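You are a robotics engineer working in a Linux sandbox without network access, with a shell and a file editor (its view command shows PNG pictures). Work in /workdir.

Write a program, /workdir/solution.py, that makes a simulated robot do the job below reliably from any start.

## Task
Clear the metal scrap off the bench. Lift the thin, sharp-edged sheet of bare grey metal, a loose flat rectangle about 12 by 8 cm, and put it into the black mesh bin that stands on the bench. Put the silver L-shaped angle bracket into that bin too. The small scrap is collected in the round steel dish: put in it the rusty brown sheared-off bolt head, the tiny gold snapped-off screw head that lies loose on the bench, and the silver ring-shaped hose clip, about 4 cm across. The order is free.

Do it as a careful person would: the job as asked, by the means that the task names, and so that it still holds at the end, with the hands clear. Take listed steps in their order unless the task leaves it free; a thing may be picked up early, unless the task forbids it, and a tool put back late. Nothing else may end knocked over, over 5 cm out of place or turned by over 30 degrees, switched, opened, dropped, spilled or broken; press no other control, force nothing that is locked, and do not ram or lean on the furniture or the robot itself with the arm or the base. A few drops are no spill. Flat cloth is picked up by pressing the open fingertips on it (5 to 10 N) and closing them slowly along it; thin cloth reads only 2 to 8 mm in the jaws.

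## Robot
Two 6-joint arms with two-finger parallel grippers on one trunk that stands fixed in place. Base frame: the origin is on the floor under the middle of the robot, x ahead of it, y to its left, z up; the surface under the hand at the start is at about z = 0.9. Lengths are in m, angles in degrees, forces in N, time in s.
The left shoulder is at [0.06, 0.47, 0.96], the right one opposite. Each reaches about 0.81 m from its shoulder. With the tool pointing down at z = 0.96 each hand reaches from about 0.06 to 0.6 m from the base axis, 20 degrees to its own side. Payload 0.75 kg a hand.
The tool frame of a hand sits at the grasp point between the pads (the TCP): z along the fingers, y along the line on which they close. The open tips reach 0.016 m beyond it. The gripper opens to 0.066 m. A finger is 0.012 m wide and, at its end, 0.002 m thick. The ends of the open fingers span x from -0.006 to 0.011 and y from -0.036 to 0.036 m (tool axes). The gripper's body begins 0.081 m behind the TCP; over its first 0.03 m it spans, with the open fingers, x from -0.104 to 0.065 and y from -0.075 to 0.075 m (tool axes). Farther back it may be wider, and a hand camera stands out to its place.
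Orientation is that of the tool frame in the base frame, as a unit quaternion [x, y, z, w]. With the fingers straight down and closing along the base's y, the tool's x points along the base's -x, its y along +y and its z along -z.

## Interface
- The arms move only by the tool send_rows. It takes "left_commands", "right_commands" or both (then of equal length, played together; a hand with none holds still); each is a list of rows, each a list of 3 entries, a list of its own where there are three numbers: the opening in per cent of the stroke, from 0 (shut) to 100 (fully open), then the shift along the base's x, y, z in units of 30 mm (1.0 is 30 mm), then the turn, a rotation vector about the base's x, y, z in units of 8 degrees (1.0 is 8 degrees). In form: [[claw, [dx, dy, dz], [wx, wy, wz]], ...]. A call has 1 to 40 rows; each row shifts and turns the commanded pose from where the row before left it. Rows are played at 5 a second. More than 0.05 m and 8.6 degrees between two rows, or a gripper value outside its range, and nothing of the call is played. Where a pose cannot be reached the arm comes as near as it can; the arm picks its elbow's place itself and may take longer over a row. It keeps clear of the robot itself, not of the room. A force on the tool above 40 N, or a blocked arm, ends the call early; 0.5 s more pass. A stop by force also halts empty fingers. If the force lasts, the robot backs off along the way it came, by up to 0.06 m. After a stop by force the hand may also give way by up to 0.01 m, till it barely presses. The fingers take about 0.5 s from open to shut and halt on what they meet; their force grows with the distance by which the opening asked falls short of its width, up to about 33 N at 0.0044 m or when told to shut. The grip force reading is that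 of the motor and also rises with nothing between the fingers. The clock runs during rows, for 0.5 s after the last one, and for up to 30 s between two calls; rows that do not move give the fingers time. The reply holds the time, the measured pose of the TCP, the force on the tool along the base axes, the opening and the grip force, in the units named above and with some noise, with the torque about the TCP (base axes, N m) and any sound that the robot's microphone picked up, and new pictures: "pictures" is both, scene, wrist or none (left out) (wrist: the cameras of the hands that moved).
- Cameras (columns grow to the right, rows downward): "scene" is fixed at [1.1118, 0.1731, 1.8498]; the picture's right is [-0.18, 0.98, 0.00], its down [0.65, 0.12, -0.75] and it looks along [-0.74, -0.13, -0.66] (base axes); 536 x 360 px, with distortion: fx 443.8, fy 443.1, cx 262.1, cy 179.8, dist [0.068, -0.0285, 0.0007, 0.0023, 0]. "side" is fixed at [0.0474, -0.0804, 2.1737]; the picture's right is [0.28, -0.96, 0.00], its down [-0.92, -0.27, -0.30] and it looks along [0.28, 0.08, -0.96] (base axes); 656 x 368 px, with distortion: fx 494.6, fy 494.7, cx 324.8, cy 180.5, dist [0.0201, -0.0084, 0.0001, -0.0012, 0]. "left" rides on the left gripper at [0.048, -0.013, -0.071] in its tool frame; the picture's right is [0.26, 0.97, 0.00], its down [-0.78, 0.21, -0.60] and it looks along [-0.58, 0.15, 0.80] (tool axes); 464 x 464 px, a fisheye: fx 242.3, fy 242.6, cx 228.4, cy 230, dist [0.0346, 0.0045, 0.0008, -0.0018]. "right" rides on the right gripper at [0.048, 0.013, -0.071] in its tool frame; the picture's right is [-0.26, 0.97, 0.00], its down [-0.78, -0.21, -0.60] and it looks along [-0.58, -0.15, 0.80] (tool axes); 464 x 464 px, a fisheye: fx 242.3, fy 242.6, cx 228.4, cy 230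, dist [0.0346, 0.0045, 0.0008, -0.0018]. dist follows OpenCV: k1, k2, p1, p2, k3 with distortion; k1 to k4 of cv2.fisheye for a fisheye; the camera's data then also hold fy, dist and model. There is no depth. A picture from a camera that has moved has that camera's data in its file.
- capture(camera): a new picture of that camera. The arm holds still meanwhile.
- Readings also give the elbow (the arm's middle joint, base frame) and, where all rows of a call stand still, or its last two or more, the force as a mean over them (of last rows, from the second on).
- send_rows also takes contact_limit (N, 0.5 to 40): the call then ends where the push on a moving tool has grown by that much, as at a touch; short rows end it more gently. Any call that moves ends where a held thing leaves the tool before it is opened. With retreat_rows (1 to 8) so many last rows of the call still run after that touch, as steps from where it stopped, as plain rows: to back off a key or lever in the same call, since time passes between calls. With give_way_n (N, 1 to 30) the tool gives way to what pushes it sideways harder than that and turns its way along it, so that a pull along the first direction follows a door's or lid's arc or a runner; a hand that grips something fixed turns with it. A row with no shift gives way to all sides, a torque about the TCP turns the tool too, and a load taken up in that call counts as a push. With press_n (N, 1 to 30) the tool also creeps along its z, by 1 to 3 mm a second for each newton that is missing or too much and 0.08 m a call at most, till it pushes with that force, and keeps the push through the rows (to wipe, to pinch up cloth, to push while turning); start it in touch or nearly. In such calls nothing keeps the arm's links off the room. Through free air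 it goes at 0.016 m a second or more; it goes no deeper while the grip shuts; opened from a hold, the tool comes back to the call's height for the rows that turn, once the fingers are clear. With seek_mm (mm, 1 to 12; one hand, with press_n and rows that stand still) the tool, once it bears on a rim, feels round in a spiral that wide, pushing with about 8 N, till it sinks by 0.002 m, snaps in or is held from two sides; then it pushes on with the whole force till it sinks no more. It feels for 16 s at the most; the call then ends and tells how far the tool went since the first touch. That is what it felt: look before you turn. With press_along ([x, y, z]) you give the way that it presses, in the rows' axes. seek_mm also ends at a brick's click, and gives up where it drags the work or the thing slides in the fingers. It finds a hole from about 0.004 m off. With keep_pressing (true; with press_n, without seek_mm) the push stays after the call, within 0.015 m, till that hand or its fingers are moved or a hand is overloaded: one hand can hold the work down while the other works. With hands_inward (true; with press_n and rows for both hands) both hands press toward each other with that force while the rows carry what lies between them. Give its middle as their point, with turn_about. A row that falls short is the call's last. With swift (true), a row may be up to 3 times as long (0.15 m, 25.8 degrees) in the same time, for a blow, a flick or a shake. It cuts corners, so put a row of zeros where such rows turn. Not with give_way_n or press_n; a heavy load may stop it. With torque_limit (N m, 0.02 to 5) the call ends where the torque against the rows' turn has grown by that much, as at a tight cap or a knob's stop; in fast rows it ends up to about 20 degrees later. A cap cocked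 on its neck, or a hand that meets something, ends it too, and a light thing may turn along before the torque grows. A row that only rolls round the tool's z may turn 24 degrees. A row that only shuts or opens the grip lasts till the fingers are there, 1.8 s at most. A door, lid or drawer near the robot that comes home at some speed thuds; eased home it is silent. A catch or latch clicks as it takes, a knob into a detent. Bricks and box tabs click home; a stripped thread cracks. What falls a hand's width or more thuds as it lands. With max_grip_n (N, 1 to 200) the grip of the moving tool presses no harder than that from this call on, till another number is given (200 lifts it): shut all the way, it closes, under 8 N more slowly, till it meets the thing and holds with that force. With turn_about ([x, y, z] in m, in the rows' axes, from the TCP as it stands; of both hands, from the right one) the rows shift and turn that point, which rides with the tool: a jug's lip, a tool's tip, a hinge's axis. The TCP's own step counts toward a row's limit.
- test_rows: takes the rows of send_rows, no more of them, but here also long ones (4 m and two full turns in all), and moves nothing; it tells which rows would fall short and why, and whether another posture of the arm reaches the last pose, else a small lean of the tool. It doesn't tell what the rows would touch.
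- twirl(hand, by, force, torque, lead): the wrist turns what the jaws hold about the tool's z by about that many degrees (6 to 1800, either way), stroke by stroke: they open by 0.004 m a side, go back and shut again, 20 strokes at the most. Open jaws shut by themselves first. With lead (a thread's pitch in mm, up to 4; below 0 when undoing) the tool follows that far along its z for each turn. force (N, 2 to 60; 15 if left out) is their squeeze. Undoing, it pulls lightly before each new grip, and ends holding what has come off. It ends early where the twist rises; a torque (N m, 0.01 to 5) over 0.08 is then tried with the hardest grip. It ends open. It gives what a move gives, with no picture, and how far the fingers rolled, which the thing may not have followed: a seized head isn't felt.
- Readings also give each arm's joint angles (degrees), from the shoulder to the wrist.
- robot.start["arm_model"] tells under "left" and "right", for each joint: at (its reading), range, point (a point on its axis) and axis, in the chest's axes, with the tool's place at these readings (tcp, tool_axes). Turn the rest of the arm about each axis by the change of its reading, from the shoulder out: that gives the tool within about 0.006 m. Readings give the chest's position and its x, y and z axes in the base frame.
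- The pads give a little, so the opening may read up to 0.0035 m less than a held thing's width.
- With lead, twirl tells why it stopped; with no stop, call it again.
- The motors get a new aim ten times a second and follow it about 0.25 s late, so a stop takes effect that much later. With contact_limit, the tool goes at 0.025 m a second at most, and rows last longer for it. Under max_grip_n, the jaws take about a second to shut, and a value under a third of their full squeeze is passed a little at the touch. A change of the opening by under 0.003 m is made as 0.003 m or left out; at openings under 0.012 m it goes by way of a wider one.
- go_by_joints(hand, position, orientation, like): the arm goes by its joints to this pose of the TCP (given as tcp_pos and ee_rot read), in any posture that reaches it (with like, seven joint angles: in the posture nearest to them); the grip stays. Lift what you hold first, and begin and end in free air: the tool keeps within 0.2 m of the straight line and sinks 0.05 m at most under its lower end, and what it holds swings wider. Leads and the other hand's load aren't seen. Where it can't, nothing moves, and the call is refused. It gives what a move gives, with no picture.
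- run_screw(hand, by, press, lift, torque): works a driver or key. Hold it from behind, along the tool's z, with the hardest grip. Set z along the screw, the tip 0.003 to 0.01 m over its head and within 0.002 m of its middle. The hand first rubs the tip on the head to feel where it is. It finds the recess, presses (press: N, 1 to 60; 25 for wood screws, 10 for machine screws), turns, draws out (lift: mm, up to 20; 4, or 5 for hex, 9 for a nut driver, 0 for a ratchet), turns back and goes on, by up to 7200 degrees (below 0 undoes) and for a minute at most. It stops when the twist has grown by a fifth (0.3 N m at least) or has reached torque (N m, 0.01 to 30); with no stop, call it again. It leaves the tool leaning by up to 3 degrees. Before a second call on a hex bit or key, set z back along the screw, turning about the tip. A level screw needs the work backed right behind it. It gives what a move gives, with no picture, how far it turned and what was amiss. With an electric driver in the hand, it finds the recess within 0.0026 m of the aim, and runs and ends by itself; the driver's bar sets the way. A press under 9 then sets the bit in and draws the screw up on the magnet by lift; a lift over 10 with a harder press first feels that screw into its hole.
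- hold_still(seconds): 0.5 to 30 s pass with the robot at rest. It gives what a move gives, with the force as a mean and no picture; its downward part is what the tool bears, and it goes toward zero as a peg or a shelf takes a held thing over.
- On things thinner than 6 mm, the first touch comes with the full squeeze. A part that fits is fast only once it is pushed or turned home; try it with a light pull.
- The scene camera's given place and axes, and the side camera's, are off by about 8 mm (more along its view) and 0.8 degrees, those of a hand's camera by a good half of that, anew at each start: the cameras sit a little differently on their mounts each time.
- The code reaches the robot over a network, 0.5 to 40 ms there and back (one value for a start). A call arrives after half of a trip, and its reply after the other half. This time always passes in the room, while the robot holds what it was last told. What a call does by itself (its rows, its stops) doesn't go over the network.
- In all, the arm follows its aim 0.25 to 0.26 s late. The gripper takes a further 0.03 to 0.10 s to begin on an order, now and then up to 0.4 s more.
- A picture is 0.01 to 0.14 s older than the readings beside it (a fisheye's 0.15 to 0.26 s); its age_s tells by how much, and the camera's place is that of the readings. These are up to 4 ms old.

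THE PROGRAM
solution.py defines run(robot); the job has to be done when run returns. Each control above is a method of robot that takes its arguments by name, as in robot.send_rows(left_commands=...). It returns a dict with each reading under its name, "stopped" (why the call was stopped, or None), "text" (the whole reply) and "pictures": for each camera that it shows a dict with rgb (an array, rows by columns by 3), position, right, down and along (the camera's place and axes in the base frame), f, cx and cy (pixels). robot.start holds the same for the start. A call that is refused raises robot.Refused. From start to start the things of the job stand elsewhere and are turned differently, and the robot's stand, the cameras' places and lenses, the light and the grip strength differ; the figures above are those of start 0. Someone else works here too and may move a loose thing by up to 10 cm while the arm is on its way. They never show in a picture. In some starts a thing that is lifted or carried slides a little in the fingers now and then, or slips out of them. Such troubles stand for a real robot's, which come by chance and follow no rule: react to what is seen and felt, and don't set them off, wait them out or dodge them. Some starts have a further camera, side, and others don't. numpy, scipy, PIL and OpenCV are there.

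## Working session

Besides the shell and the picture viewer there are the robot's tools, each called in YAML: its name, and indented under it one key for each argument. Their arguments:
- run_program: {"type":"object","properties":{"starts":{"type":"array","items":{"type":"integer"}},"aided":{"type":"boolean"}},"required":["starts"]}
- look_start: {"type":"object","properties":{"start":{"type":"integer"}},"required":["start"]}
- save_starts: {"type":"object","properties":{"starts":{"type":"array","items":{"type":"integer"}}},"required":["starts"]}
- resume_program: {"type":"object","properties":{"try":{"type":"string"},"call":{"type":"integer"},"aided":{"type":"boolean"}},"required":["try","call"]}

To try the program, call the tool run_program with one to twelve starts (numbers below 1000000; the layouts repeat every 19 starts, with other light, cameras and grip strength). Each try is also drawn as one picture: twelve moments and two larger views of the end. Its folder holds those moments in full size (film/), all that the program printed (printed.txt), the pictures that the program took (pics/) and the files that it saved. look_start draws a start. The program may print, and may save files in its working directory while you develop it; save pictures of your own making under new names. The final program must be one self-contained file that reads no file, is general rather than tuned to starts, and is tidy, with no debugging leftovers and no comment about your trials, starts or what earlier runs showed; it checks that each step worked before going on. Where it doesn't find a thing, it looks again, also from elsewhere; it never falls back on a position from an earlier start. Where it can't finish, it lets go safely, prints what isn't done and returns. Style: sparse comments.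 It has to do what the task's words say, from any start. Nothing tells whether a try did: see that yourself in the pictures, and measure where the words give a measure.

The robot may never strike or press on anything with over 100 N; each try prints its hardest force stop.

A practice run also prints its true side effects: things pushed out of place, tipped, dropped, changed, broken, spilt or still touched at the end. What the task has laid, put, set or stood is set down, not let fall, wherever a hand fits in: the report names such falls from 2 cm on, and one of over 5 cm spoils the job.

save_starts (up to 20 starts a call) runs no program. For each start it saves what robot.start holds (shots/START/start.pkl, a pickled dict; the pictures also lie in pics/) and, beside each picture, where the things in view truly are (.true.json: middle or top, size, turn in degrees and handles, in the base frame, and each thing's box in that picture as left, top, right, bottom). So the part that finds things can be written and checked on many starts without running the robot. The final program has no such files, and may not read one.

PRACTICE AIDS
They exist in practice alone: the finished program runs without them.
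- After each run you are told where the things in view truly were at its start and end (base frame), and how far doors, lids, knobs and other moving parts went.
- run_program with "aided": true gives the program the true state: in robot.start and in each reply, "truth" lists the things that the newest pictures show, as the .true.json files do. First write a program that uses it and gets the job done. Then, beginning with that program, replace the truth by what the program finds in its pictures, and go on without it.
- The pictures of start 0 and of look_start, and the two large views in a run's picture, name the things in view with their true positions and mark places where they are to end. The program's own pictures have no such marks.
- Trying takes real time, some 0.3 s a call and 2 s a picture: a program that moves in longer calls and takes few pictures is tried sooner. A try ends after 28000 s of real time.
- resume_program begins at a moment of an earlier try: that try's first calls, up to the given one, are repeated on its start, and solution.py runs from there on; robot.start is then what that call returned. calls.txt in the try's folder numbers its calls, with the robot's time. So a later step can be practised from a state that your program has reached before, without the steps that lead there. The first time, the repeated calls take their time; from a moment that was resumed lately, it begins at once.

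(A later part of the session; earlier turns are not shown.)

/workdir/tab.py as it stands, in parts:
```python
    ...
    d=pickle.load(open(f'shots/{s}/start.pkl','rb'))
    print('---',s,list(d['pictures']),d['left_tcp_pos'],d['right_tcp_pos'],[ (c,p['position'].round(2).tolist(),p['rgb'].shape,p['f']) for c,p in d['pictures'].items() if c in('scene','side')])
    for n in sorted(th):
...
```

View /workdir/pics/m_scene_0.png

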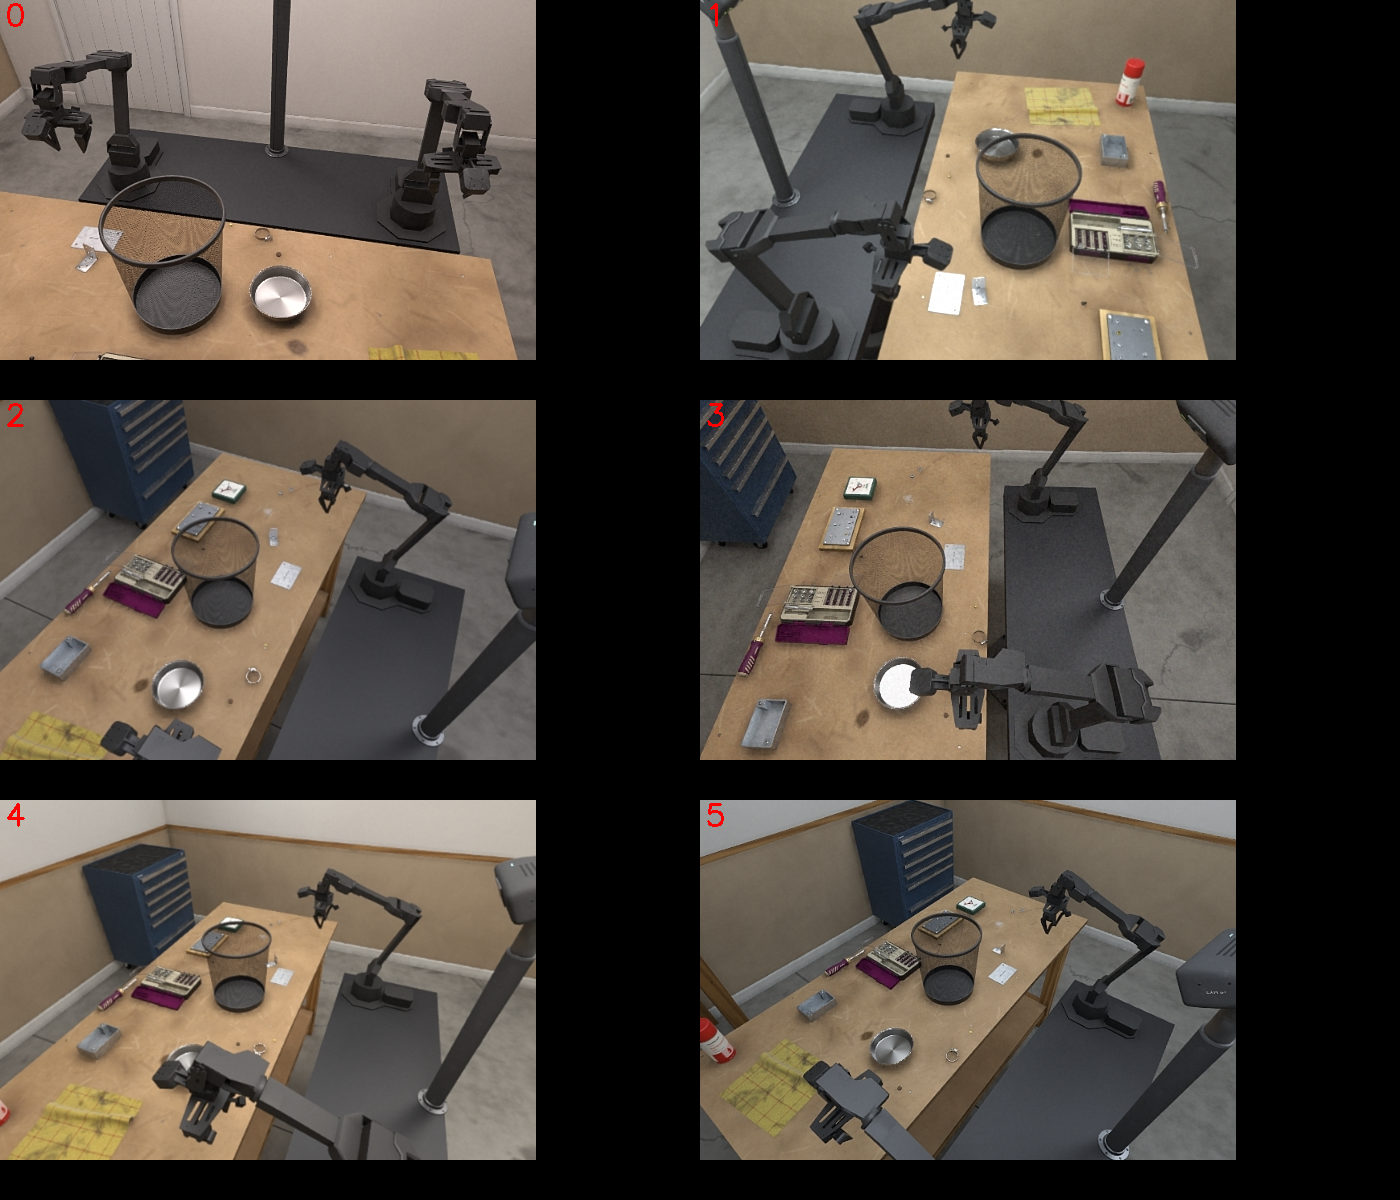

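View /workdir/pics/m_side_0.png

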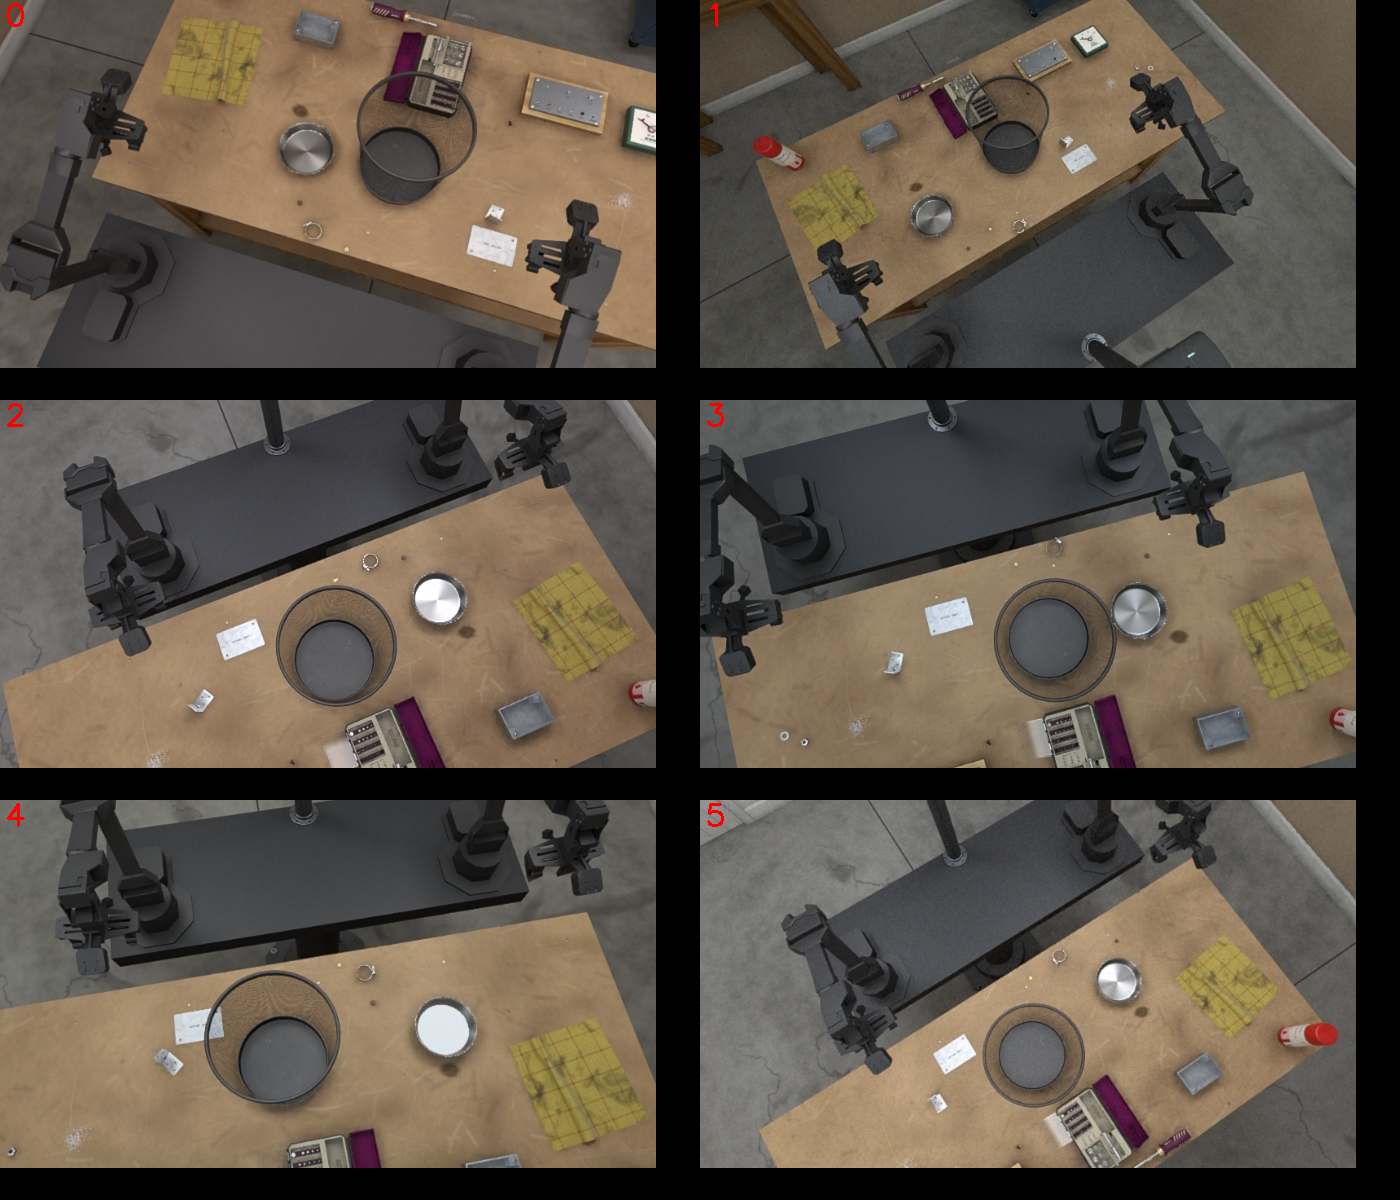

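View /workdir/pics/m_side_6.png

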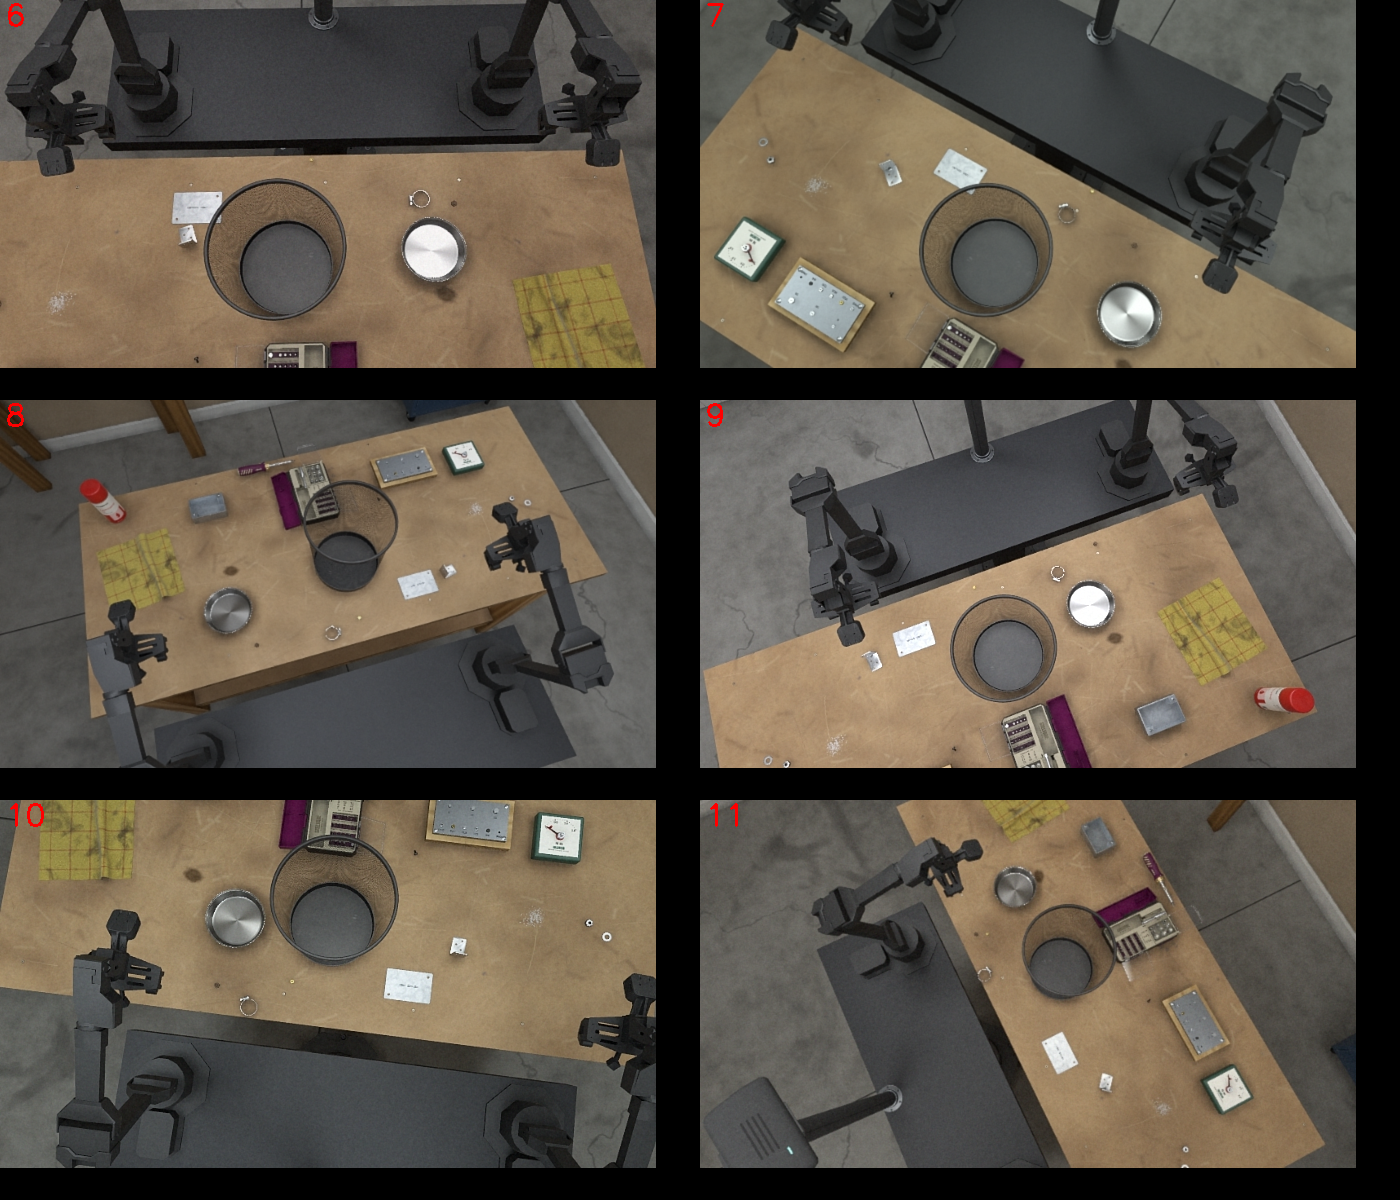

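```bash
mkdir -p /workdir/dev; cd /workdir; cat > dev/base.py <<'E'
import math
import numpy as np
import cv2
from scipy.spatial.transform import Rotation as Rot

UP = np.array([0.0, 0.0, 1.0])

def unit(v):
    v = np.asarray(v, float)
    return v / np.linalg.norm(v)

def rot(axis, deg):
    return Rot.from_rotvec(unit(axis) * math.radians(deg)).as_matrix()

def rotvec(R):
    return np.degrees(Rot.from_matrix(R).as_rotvec())

def tool_frame(heading, lean=0.0, roll=0.0):
    """Fingers down, leaning outward along the heading, then rolled about their own axis."""
    down = np.diag([-1.0, 1.0, -1.0])
    return rot(UP, heading) @ rot([0, 1, 0], -lean) @ down @ rot(UP, roll)

class Cam:
    def __init__(self, pic):
        self.rgb = pic.get("rgb")
        self.pos = np.array(pic["position"], float)
        u, _, vt = np.linalg.svd(np.array([pic["right"], pic["down"], pic["along"]], float).T)
        self.R = u @ vt
        self.K = np.array([[pic["f"], 0, pic["cx"]], [0, pic.get("fy", pic["f"]), pic["cy"]], [0, 0, 1.0]])
        self.dist = np.array(pic.get("dist", [0] * 5), float)
        self.fisheye = pic.get("model") == "fisheye"

    def project(self, pts):
        pts = np.asarray(pts, float)
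        c = (pts - self.pos) @ self.R
        x, y, z = c[..., 0], c[..., 1], c[..., 2]
        k = self.dist
        if self.fisheye:
            r = np.hypot(x, y) + 1e-12
            t = np.arctan2(r, z)
            t2 = t * t
            s = t * (1 + t2 * (k[0] + t2 * (k[1] + t2 * (k[2] + t2 * k[3])))) / r
            a, b, ok = x * s, y * s, t < 1.4
        else:
            zz = np.maximum(z, 1e-6)
            x, y = x / zz, y / zz
            r2 = x * x + y * y
            ok = (z > 0.01) & (r2 < 1.5)
            s = 1 + r2 * (k[0] + r2 * (k[1] + r2 * k[4]))
            a = x * s + 2 * k[2] * x * y + k[3] * (r2 + 2 * x * x)
            b = y * s + k[2] * (r2 + 2 * y * y) + 2 * k[3] * x * y
        uv = np.stack([a * self.K[0, 0] + self.K[0, 2], b * self.K[1, 1] + self.K[1, 2]], -1)
        uv[~ok] = -1e4
        return uv

    def rays(self, uv):
        uv = np.asarray(uv, float)
        p = uv.reshape(-1, 1, 2)
        n = (cv2.fisheye.undistortPoints(p, self.K, self.dist[:4]) if self.fisheye
             else cv2.undistortPoints(p, self.K, self.dist)).reshape(-1, 2)
        d = np.c_[n, np.ones(len(n))] @ self.R.T
        return (d / np.linalg.norm(d, axis=1, keepdims=True)).reshape(uv.shape[:-1] + (3,))

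    def on_plane(self, uv, z):
        d = self.rays(uv)
        return self.pos + d * ((z - self.pos[2]) / d[..., 2])[..., None]

    def top_view(self, x0, x1, y0, y1, res, z):
        xs, ys = np.arange(x0, x1, res), np.arange(y0, y1, res)
        X, Y = np.meshgrid(xs, ys, indexing="ij")
        uv = self.project(np.stack([X, Y, np.full_like(X, z)], -1)).astype(np.float32)
        return cv2.remap(self.rgb, uv[..., 0], uv[..., 1], cv2.INTER_CUBIC)
E
cat > dev/t1.py <<'E'
import sys,pickle; sys.path.insert(0,'/workdir/dev')
from base import *
d=pickle.load(open('/workdir/shots/6/start.pkl','rb'))
ims=[]
for s,c,z in [(6,'side',0.9),(6,'side',0.833),(0,'scene',0.9),(0,'scene',0.833)]:
    d=pickle.load(open(f'/workdir/shots/{s}/start.pkl','rb'))
    cam=Cam(d['pictures'][c])
    im=cam.top_view(-0.2,0.7,-0.7,0.7,0.002,z)[...,::-1].copy()
    for x in np.arange(-0.2,0.7,0.1):
        r=int(round((x+0.2)/0.002)); cv2.line(im,(0,r),(15,r),(0,255,0),1); cv2.line(im,(340,r),(360,r),(0,255,0),1);cv2.putText(im,'%.1f'%x,(15,r+4),0,0.4,(0,255,0))
    ims.append(im)
cv2.imwrite('/workdir/pics/a.png',np.vstack([np.hstack(ims[:2]),np.hstack(ims[2:])]))
E
python3 dev/t1.py
```

```text
(no output)
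```

View /workdir/pics/a.png

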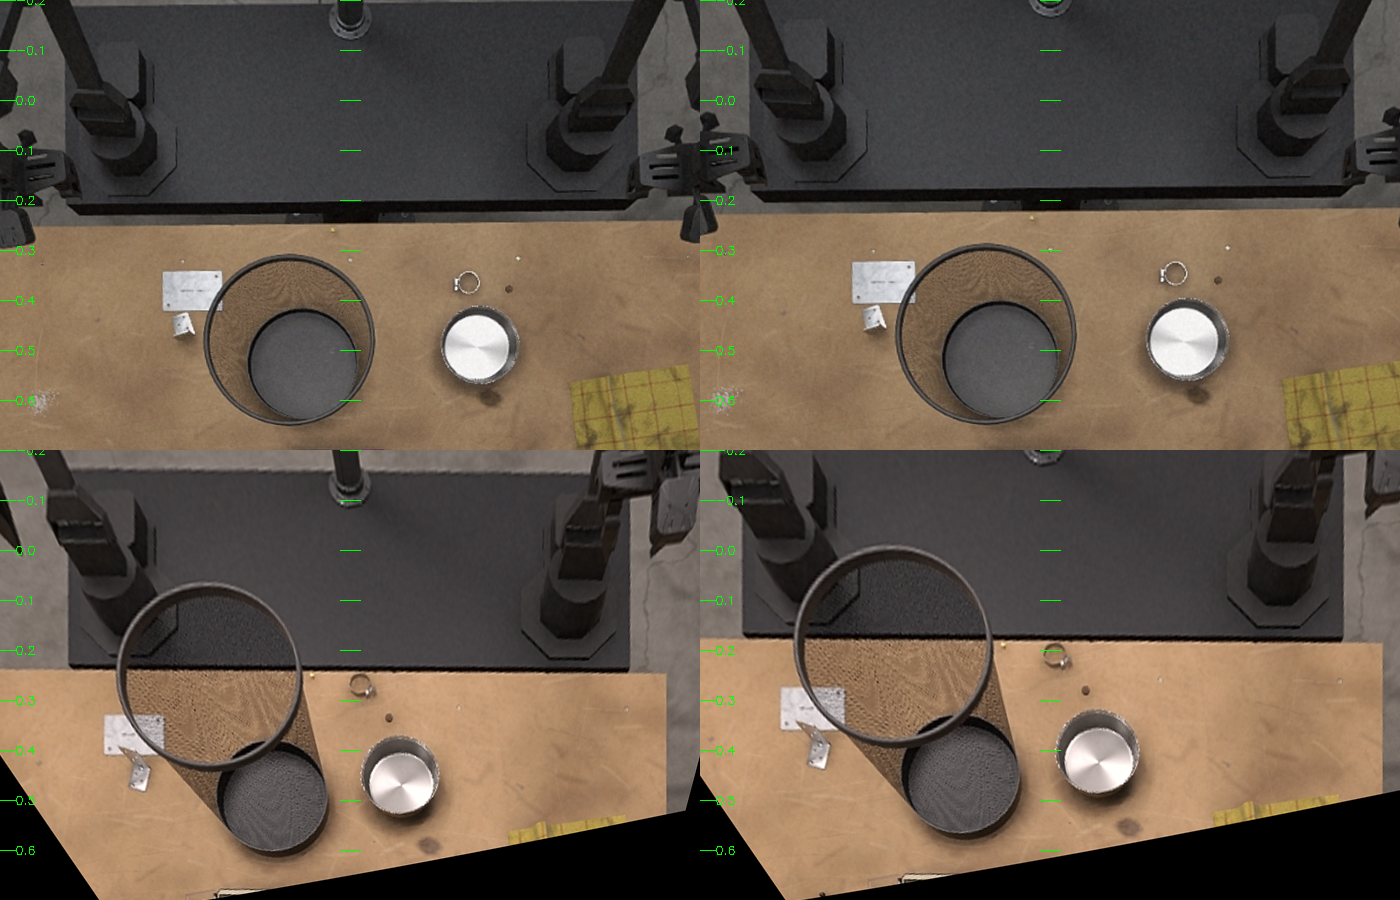

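```bash
cd /workdir; cat > dev/arm.py <<'E'

class Arm:
    def __init__(self, robot, side):
        self.robot, self.side = robot, side
        self.sy = 1 if side == "left" else -1
        self.shoulder = np.array([0.06, 0.47 * self.sy, 0.96])
        self.read(robot.start)
        self.cp, self.cR, self.claw = self.p.copy(), self.R.copy(), 100.0

    def read(self, r):
        s = self.side
        self.last = r
        self.p = np.array(r[s + "_tcp_pos"], float)
        self.R = Rot.from_quat(r[s + "_ee_rot"]).as_matrix()
        self.F = np.array(r[s + "_ft_force"], float)
        self.width = r[s + "_grip_width"]
        self.q = r[s + "_joint angles"]

    def show(self, tag=""):
        print(tag, self.side, "t", self.last["time_s"], "p", self.p.round(4), "p-cmd", ((self.p - self.cp) * 1000).round(1), "rot", rotvec(self.R @ self.cR.T).round(1),
              "F", self.F, "w", self.width, "gf", self.last[self.side + "_grasp_force"], "q", self.q, self.last["stopped"])

    def move(self, p=None, R=None, claw=None, step=0.03, turn=7.0, rest=1, **kw):
        p = self.cp if p is None else np.array(p, float)
        R = self.cR if R is None else R
        if claw is not None: self.claw = claw
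        d, w = p - self.cp, rotvec(R @ self.cR.T)
        n = max(1, math.ceil(np.linalg.norm(d) / step), math.ceil(np.linalg.norm(w) / turn))
        rows = [[self.claw, (d / n / 0.03).tolist(), (w / n / 8).tolist()]] * n + [[self.claw, [0, 0, 0], [0, 0, 0]]] * rest
        for i in range(0, len(rows), 40):
            r = self.robot.send_rows(**{self.side + "_commands": rows[i:i + 40]}, **kw)
        self.cp, self.cR = p, R
        self.read(r)
        return r

    def heading(self, p):
        return math.degrees(math.atan2(p[1] - self.shoulder[1], p[0] - self.shoulder[0]))

def truth(r, name):
    for t in r["truth"]:
        if name in t["name"]: return t
E
cat > dev/e1.py <<'E'

def run(robot):
    np.set_printoptions(suppress=True, linewidth=200)
    a = Arm(robot, "right")
    br = truth(robot.start, "bracket"); bn = truth(robot.start, "basket")
    p = np.array(br["centre"]); b = np.array(bn["centre"])
    r = a.move(rest=2); a.show("still")
    print(r["text"]); print(r.keys())
    r = a.move(rest=2); a.show("still")
    yaw = (br["yaw"] + 90) % 180 - 90
    R = tool_frame(yaw)
    r = a.move([p[0], p[1], 1.08], R, pictures="wrist"); a.show("above")
    for i in range(3):
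        a.move(rest=2); a.show("still")
    r = a.move([p[0], p[1], 1.0], R, pictures="wrist"); a.show("above")
    r = a.move([p[0], p[1], 0.94], R, step=0.015, pictures="wrist"); a.show("at")
    r = a.move(claw=0, rest=3, pictures="wrist"); a.show("grip")
    print(r["truth"])
    r = a.move([p[0] - 0.05, p[1], 1.1], pictures="wrist"); a.show("lift")
    print(r["truth"])
    h = a.heading(b)
    r = a.move([p[0] - 0.0, p[1], 1.28], tool_frame(a.heading(p), 45)); a.show("lift")
    u = rot(UP, h) @ [1, 0, 0]
    r = a.move([b[0] - 0.02 * u[0], b[1] - 0.02 * u[1], 1.28], tool_frame(h, 55), pictures="both"); a.show("over")
    r = a.move([b[0], b[1], 1.2], tool_frame(h, 40), pictures="both"); a.show("in")
    r = a.move(claw=100, rest=4, pictures="both"); a.show("drop")
    print(r["text"])
    r = a.move([b[0] - 0.02 * u[0], b[1] - 0.02 * u[1], 1.28], tool_frame(h, 55)); a.show("over")
    r = a.move([p[0] - 0.0, p[1], 1.28], tool_frame(a.heading(p), 45)); a.show("lift")
E
cat dev/base.py dev/arm.py dev/e1.py > solution.py
```

```text
(no output)
```

run_program:
  starts: [0]
  aided: true

```text
start 0: the program ran to its end; ended at 28 s after 16 calls; force stops 0; side effects: none; picture: runs/002_start0/film.png
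truly, at the start (base frame, m): box cover plate middle [0.38, -0.42, 0.901], turned -90.0 degrees; waste paper basket middle [0.517, -0.136, 1.045], turned 179.0 degrees; angle bracket middle [0.465, -0.41, 0.925], turned -13.0 degrees; sheared bolt head middle [0.343, 0.09, 0.905], turned -147.0 degrees; steel parts dish middle [0.484, 0.115, 0.921], turned 11.0 degrees; snapped screw head middle [0.26, -0.064, 0.904], turned 51.0 degrees; hose clip middle [0.283, 0.036, 0.906], turned 137.0 degrees
truly, at the end (base frame, m): box cover plate middle [0.38, -0.42, 0.901], turned -90.0 degrees; waste paper basket middle [0.517, -0.136, 1.045], turned 179.0 degrees; angle bracket middle [0.463, -0.41, 0.925], turned -13.0 degrees; sheared bolt head middle [0.343, 0.09, 0.905], turned -147.0 degrees; steel parts dish middle [0.484, 0.115, 0.921], turned 11.0 degrees; hose clip middle [0.283, 0.036, 0.906], turned 137.0 degrees; spare cross-head screw middle [0.732, -0.399, 0.905], turned -65.0 degrees
truly, parts that move: clear bit cover turns from 0 (shut) to 200 (open) degrees: 200 at the start, 200 to 200 on the way, 200 at the end; purple case lid turns from 0 (shut) to 191 (open) degrees: 190.6 at the start, 190.6 to 190.6 on the way, 190.6 at the end
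 0, 'foot_top_z': [0.912, 0.937]}, {'name': 'star bit', 'centre': [0.747, -0.222, 0.925], 'size': [0.007, 0.006, 0.025], 'yaw': -90.0, 'tilt': 0, 'foot_top_z': [0.912, 0.937]}, {'name': 'hex bit', 'centre': [0.724, -0.178, 0.925], 'size': [0.007, 0.006, 0.025], 'yaw': -90.0, 'tilt': 0, 'foot_top_z': [0.912, 0.937]}, {'name': 'star bit', 'centre': [0.747, -0.211, 0.925], 'size': [0.007, 0.006, 0.025], 'yaw': -90.0, 'tilt': 0, 'foot_top_z': [0.912, 0.937]}, {'name': 'flat bit', 'centre': [0.77, -0.233, 0.925], 'size': [0.007, 0.006, 0.025], 'yaw': -90.0, 'tilt': 0, 'foot_top_z': [0.912, 0.937]}]
lift right t 17.0 p [ 0.4719 -0.4093  1.2621] p-cmd [  6.9   0.7 -17.9] rot [-0.5  2.4 -0.2] F [ 0.3  1.7 -8.8] w 0.0 gf 26.2 q [8.5, -7.9, 0.0, 69.2, -0.3, 76.1, 0.2] None
over right t 19.5 p [ 0.5036 -0.1477  1.2742] p-cmd [ 2.7  0.1 -5.8] rot [-0.2  0.5 -0.2] F [-18.4 -13.2 -20.3] w 0.0 gf 25.8 q [36.0, 13.5, 0.0, 45.9, 0.0, 66.3, 0.0] None
in right t 20.9 p [ 0.5181 -0.1355  1.1949] p-cmd [ 1.1  0.5 -5.1] rot [-0.3  0.  -0.2] F [-21.9 -16.1 -20.7] w 0.0 gf 25.8 q [36.2, 23.0, 0.0, 40.2, -0.3, 77.1, 0.0] None
drop right t 23.7 p [ 0.5195 -0.1351  1.1917] p-cmd [ 2.5  0.9 -8.3] rot [-0.5 -0.  -0.1] F [15.7 10.7 14.5] w 0.0659 gf 0.0 q [36.2, 22.9, 0.0, 40.9, -0.5, 76.5, 0.0] None
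time_s: 23.7
left_tcp_pos: [0.3, 0.4694, 1.1581]
left_ee_rot: [0.0, 1.0, 0.001, -0.004]
left_ft_force: [0.2, -0.1, -1.0]
left_mean force: [-0.17, 0.32, -0.35]
left_wrist_torque: [0.01, -0.06, -0.02]
left_grip_width: 0.0659
left_grasp_force: 0.1
left_joint angles: [0.2, -19.2, 0.0, 90.8, -0.1, 109.0, 0.1]
left_elbow: [0.0168, 0.4701, 1.2628]
right_tcp_pos: [0.5195, -0.1351, 1.1917]
right_ee_rot: [-0.292, 0.894, 0.102, 0.324]
right_ft_force: [15.7, 10.7, 14.5]
right_mean force: [12.26, 8.78, 11.65]
right_wrist_torque: [-0.32, 0.26, -0.01]
right_grip_width: 0.0659
right_grasp_force: 0.0
right_joint angles: [36.2, 22.9, 0.0, 40.9, -0.5, 76.5, 0.0]
right_elbow: [0.199, -0.368, 1.2129]
right joints allow a turn about the tool's z of: [170.0, -170.0]
chest position: [0.0001, 0.0, 0.9599]
chest axes: [[1.0, 0.0, 0.0], [0.0, 1.0, 0.0], [0.0, 0.0, 1.0]]
over right t 25.0 p [ 0.5105 -0.14    1.2593] p-cmd [  9.6   7.8 -20.7] rot [-1.3  1.7  0.1] F [21.5 15.4 19.8] w 0.0659 gf 0.1 q [36.2, 15.5, 0.0, 45.3, -0.1, 66.3, -0.1] None
lift right t 27.6 p [ 0.4742 -0.4062  1.2699] p-cmd [  9.2   3.8 -10.1] rot [-0.4  0.9  0.4] F [16.   4.8 16.8] w 0.0659 gf 0.1 q [8.9, -7.6, 0.0, 68.0, -0.3, 75.6, 0.0] None
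```

```bash
cd /workdir; ls runs/002_start0 runs/002_start0/*/; cut -c1-260 runs/002_start0/printed.txt | grep -v '^left\|^chest' | head -32; cat runs/002_start0/calls.txt | head -20 | cut -c1-200
```

```text
runs/002_start0:
calls.txt
film
film.png
pics
printed.txt
solution.py

runs/002_start0/film/:
00_0s.png
01_6s.png
02_6s.png
03_11s.png
04_17s.png
05_17s.png
06_20s.png
07_20s.png
08_21s.png
09_24s.png
10_24s.png
11_28s.png

runs/002_start0/pics/:
000_left.json
000_left.png
000_right.json
000_right.png
000_scene.json
000_scene.png
000_side.json
000_side.png
003_right.json
003_right.png
008_right.json
008_right.png
009_right.json
009_right.png
011_right.json
011_right.png
012_right.json
012_right.png
015_right.json
015_right.png
015_scene.json
015_scene.png
016_right.json
016_right.png
016_scene.json
016_scene.png
017_right.json
017_right.png
017_scene.json
017_scene.png
still right t 1.2 p [ 0.3001 -0.4701  1.1582] p-cmd [0. 0. 0.] rot [0. 0. 0.] F [-0.3  0.6 -0.7] w 0.0659 gf 0.0 q [0.0, -19.3, 0.0, 90.8, -0.1, 108.9, 0.2] None
time_s: 1.2
right_tcp_pos: [0.3001, -0.4701, 1.1582]
right_ee_rot: [0.002, 1.0, -0.001, -0.004]
right_ft_force: [-0.3, 0.6, -0.7]
right_mean force: [-0.43, 0.86, -1.37]
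right_wrist_torque: [-0.04, -0.37, -0.06]
right_grip_width: 0.0659
right_grasp_force: 0.0
right_joint angles: [0.0, -19.3, 0.0, 90.8, -0.1, 108.9, 0.2]
right_elbow: [0.017, -0.4701, 1.263]
right joints allow a turn about the tool's z of: [170.0, -170.0]
dict_keys(['stopped', 'text', 'time_s', 'left_tcp_pos', 'left_ee_rot', 'left_ft_force', 'left_mean force', 'left_wrist_torque', 'left_grip_width', 'left_grasp_force', 'left_joint angles', 'left_elbow', 'right_tcp_pos', 'right_ee_rot', 'right_ft_force', 'right_
still right t 2.3 p [ 0.3001 -0.4701  1.1583] p-cmd [0.  0.  0.1] rot [0. 0. 0.] F [ 0.5  1.3 -0.6] w 0.0659 gf 0.1 q [0.0, -19.3, 0.0, 90.8, -0.1, 108.9, 0.2] None
above right t 4.5 p [ 0.4623 -0.4128  1.0768] p-cmd [-2.7 -2.8 -3.2] rot [-0.2  0.6  0.1] F [-18.   -3.1  -8.4] w 0.0659 gf 0.1 q [8.1, 9.8, 0.0, 74.2, -0.1, 96.5, 21.0] None
still right t 5.6 p [ 0.4626 -0.4127  1.077 ] p-cmd [-2.4 -2.7 -3. ] rot [-0.1  0.5  0.1] F [-16.3  -3.3  -8.1] w 0.0659 gf 0.0 q [8.1, 9.9, 0.0, 74.1, -0.1, 96.5, 21.0] None
still right t 6.7 p [ 0.4628 -0.4126  1.0772] p-cmd [-2.2 -2.6 -2.8] rot [-0.1  0.5  0.1] F [-15.2  -2.8  -6.7] w 0.0659 gf 0.1 q [8.1, 9.9, 0.0, 74.1, -0.1, 96.5, 21.0] None
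still right t 7.9 p [ 0.4633 -0.4125  1.0772] p-cmd [-1.7 -2.5 -2.8] rot [-0.1  0.4  0.1] F [-14.4  -2.4  -6.2] w 0.0659 gf 0.0 q [8.2, 9.9, 0.0, 74.0, -0.1, 96.5, 21.0] None
above right t 9.2 p [ 0.4648 -0.4111  1.0018] p-cmd [-0.2 -1.1  1.8] rot [-0.1 -0.5  0.1] F [ 4.  -0.7  6.5] w 0.0659 gf 0.1 q [8.3, 9.9, 0.0, 88.4, -0.1, 81.2, 21.2] None
at right t 10.9 p [ 0.4639 -0.4109  0.9437] p-cmd [-1.1 -0.9  3.7] rot [-0.1 -0.5  0.1] F [ 3.4 -0.3  6.9] w 0.0659 gf 0.1 q [8.3, 12.4, 0.0, 96.4, -0.1, 70.7, 21.2] None
grip right t 12.7 p [ 0.4641 -0.411   0.9406] p-cmd [-0.9 -1.   0.6] rot [-0.  -0.3  0.1] F [6.1 0.2 5.9] w 0.0 gf 25.7 q [8.3, 12.7, 0.0, 96.7, -0.1, 70.3, 21.2] None
[{'name': 'box cover plate', 'centre': [0.38, -0.42, 0.901], 'size': [0.12, 0.08, 0.003], 'yaw': -90.0, 'tilt': 0, 'foot_top_z': [0.9, 0.903]}, {'name': 'waste paper basket', 'centre': [0.517, -0.136, 1.045], 'size': [0.26, 0.26, 0.29], 'yaw': 179.0, 'tilt': 0
lift right t 14.6 p [ 0.4162 -0.4105  1.086 ] p-cmd [  1.2  -0.5 -14. ] rot [-0.4  1.7  0.3] F [ -0.8  -0.9 -10.4] w 0.0 gf 26.1 q [9.5, 1.7, 0.0, 83.0, -0.1, 97.0, 22.3] None
[{'name': 'box cover plate', 'centre': [0.38, -0.42, 0.901], 'size': [0.12, 0.08, 0.003], 'yaw': -90.0, 'tilt': 0, 'foot_top_z': [0.9, 0.903]}, {'name': 'waste paper basket', 'centre': [0.517, -0.136, 1.045], 'size': [0.26, 0.26, 0.29], 'yaw': 179.0, 'tilt': 0
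lift right t 17.0 p [ 0.4719 -0.4093  1.2621] p-cmd [  6.9   0.7 -17.9] rot [-0.5  2.4 -0.2] F [ 0.3  1.7 -8.8] w 0.0 gf 26.2 q [8.5, -7.9, 0.0, 69.2, -0.3, 76.1, 0.2] None
over right t 19.5 p [ 0.5036 -0.1477  1.2742] p-cmd [ 2.7  0.1 -5.8] rot [-0.2  0.5 -0.2] F [-18.4 -13.2 -20.3] w 0.0 gf 25.8 q [36.0, 13.5, 0.0, 45.9, 0.0, 66.3, 0.0] None
in right t 20.9 p [ 0.5181 -0.1355  1.1949] p-cmd [ 1.1  0.5 -5.1] rot [-0.3  0.  -0.2] F [-21.9 -16.1 -20.7] w 0.0 gf 25.8 q [36.2, 23.0, 0.0, 40.2, -0.3, 77.1, 0.0] None
drop right t 23.7 p [ 0.5195 -0.1351  1.1917] p-cmd [ 2.5  0.9 -8.3] rot [-0.5 -0.  -0.1] F [15.7 10.7 14.5] w 0.0659 gf 0.0 q [36.2, 22.9, 0.0, 40.9, -0.5, 76.5, 0.0] None
time_s: 23.7
right_tcp_pos: [0.5195, -0.1351, 1.1917]
right_ee_rot: [-0.292, 0.894, 0.102, 0.324]
right_ft_force: [15.7, 10.7, 14.5]
1 1.2 s send_rows
2 2.3 s send_rows
3 4.5 s send_rows
4 5.6 s send_rows
5 6.7 s send_rows
6 7.9 s send_rows
7 9.2 s send_rows
8 10.9 s send_rows
9 12.7 s send_rows
10 14.6 s send_rows
11 17.0 s send_rows
12 19.5 s send_rows
13 20.9 s send_rows
14 23.7 s send_rows
15 25.0 s send_rows
16 27.6 s send_rows
```

View /workdir/runs/002_start0/film.png

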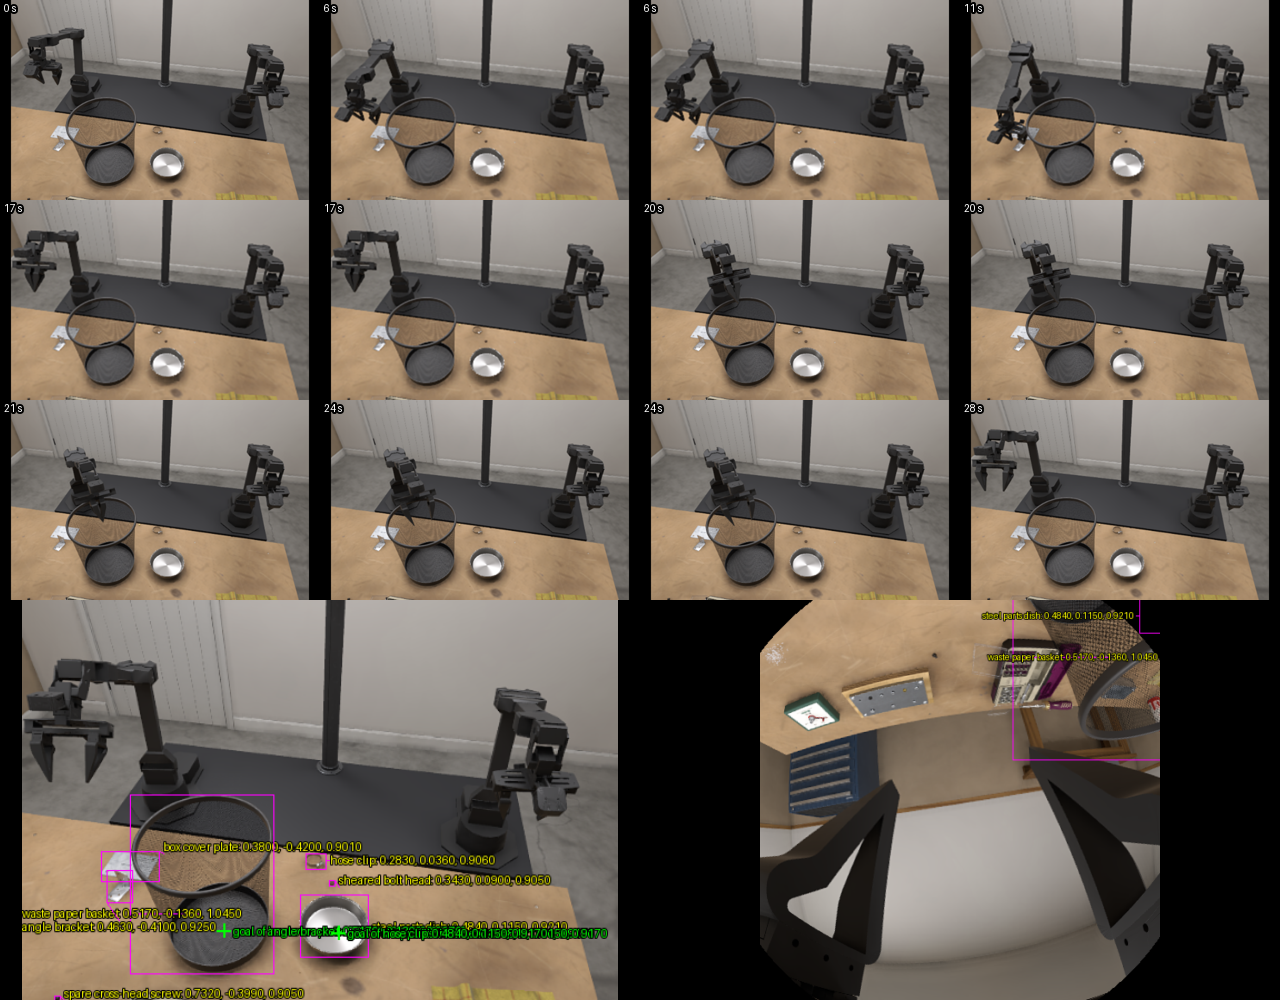

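```bash
cd /workdir; cat > dev/mont.py <<'E'
import sys,cv2,numpy as np,os
# usage: mont.py out cols scale files...
out,cols,sc=sys.argv[1],int(sys.argv[2]),float(sys.argv[3])
ims=[]
for f in sys.argv[4:]:
    im=cv2.imread(f); im=cv2.resize(im,None,fx=sc,fy=sc,interpolation=cv2.INTER_CUBIC if sc>1 else cv2.INTER_AREA)
    cv2.putText(im,os.path.basename(f)[:-4],(3,14),0,0.5,(0,255,0),1); ims.append(im)
h=max(i.shape[0] for i in ims); w=max(i.shape[1] for i in ims)
rows=(len(ims)+cols-1)//cols
M=np.zeros((rows*h,cols*w,3),np.uint8)
for k,i in enumerate(ims): M[k//cols*h:k//cols*h+i.shape[0],k%cols*w:k%cols*w+i.shape[1]]=i
cv2.imwrite(out,M)
E
P=runs/002_start0/pics; python3 dev/mont.py pics/a.png 3 1 $P/003_right.png $P/008_right.png $P/009_right.png $P/011_right.png $P/015_right.png $P/016_right.png
```

```text
(no output)
```

View /workdir/pics/a.png

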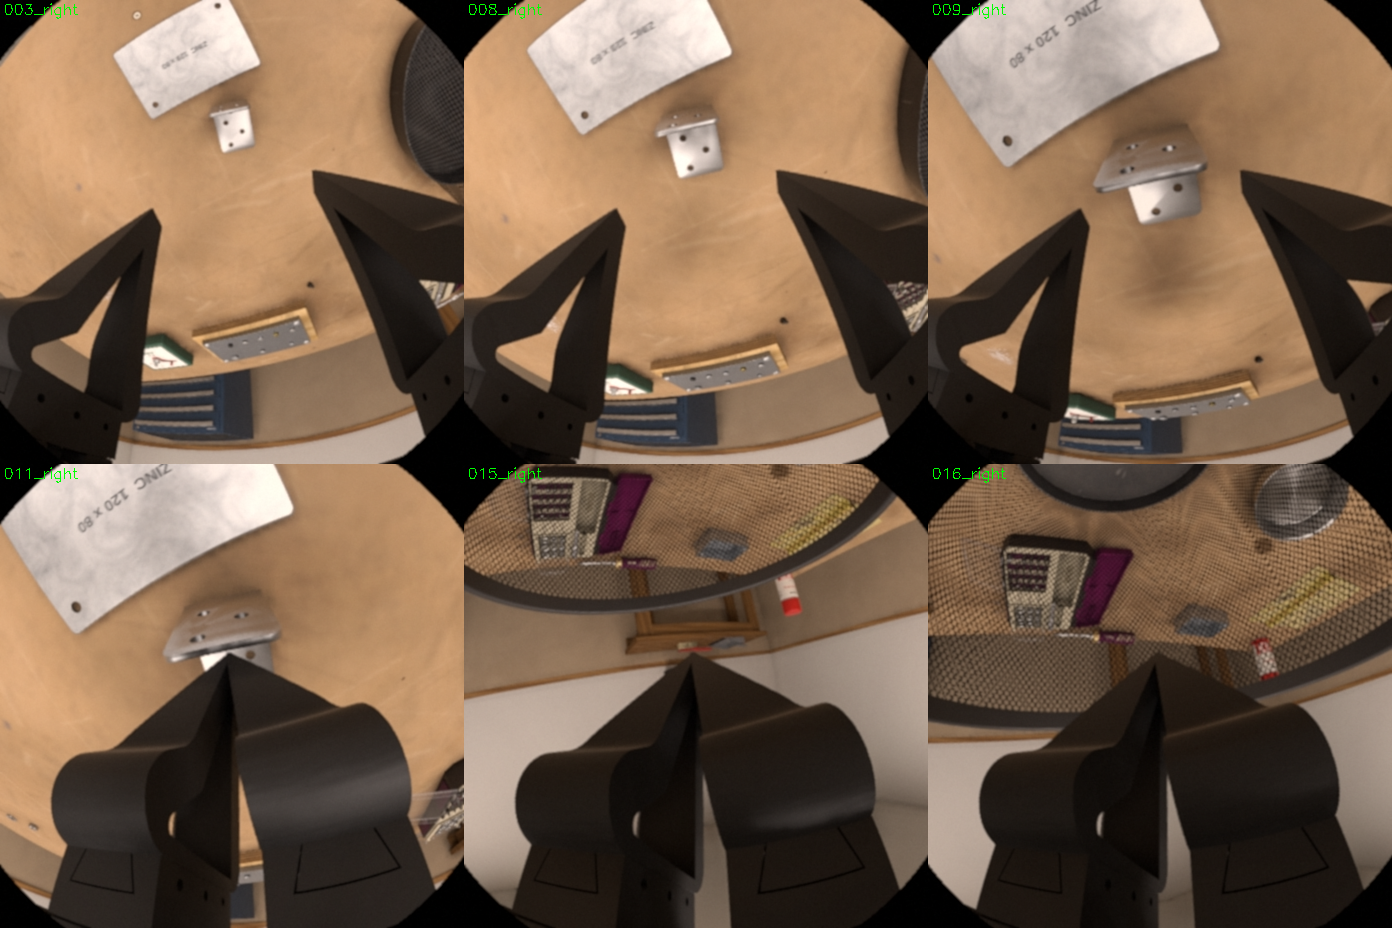

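```bash
cd /workdir; cat > dev/e1.py <<'E'

def run(robot):
    np.set_printoptions(suppress=True, linewidth=200)
    a = Arm(robot, "right")
    br = truth(robot.start, "bracket"); bn = truth(robot.start, "basket")
    p = np.array(br["centre"]) - rot(UP, br["yaw"]) @ [0.023, 0, 0]; b = np.array(bn["centre"])
    yaw = (br["yaw"] + 90) % 180 - 90
    R = tool_frame(yaw)
    r = a.move([p[0], p[1], 1.0], R); a.show("above")
    r = a.move([p[0], p[1], 0.94], R, step=0.015, pictures="wrist"); a.show("at")
    r = a.move(claw=0, rest=3, pictures="wrist"); a.show("grip")
    r = a.move([p[0] - 0.05, p[1], 1.1], pictures="wrist"); a.show("lift")
    h = a.heading(b)
    r = a.move([p[0] - 0.0, p[1], 1.28], tool_frame(a.heading(p), 45)); a.show("lift")
    u = rot(UP, h) @ [1, 0, 0]
    r = a.move([b[0] - 0.02 * u[0], b[1] - 0.02 * u[1], 1.28], tool_frame(h, 55), pictures="both"); a.show("over")
    r = a.move([b[0], b[1], 1.2], tool_frame(h, 40), pictures="both"); a.show("in")
    r = a.move(claw=100, rest=4, pictures="both"); a.show("drop")
    print(r["text"][-600:])
    r = a.move([b[0] - 0.02 * u[0], b[1] - 0.02 * u[1], 1.28], tool_frame(h, 55)); a.show("over")
    r = a.move([p[0] - 0.0, p[1], 1.28], tool_frame(a.heading(p), 45)); a.show("lift")
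E
cat dev/base.py dev/arm.py dev/e1.py > solution.py
```

```text
(no output)
```

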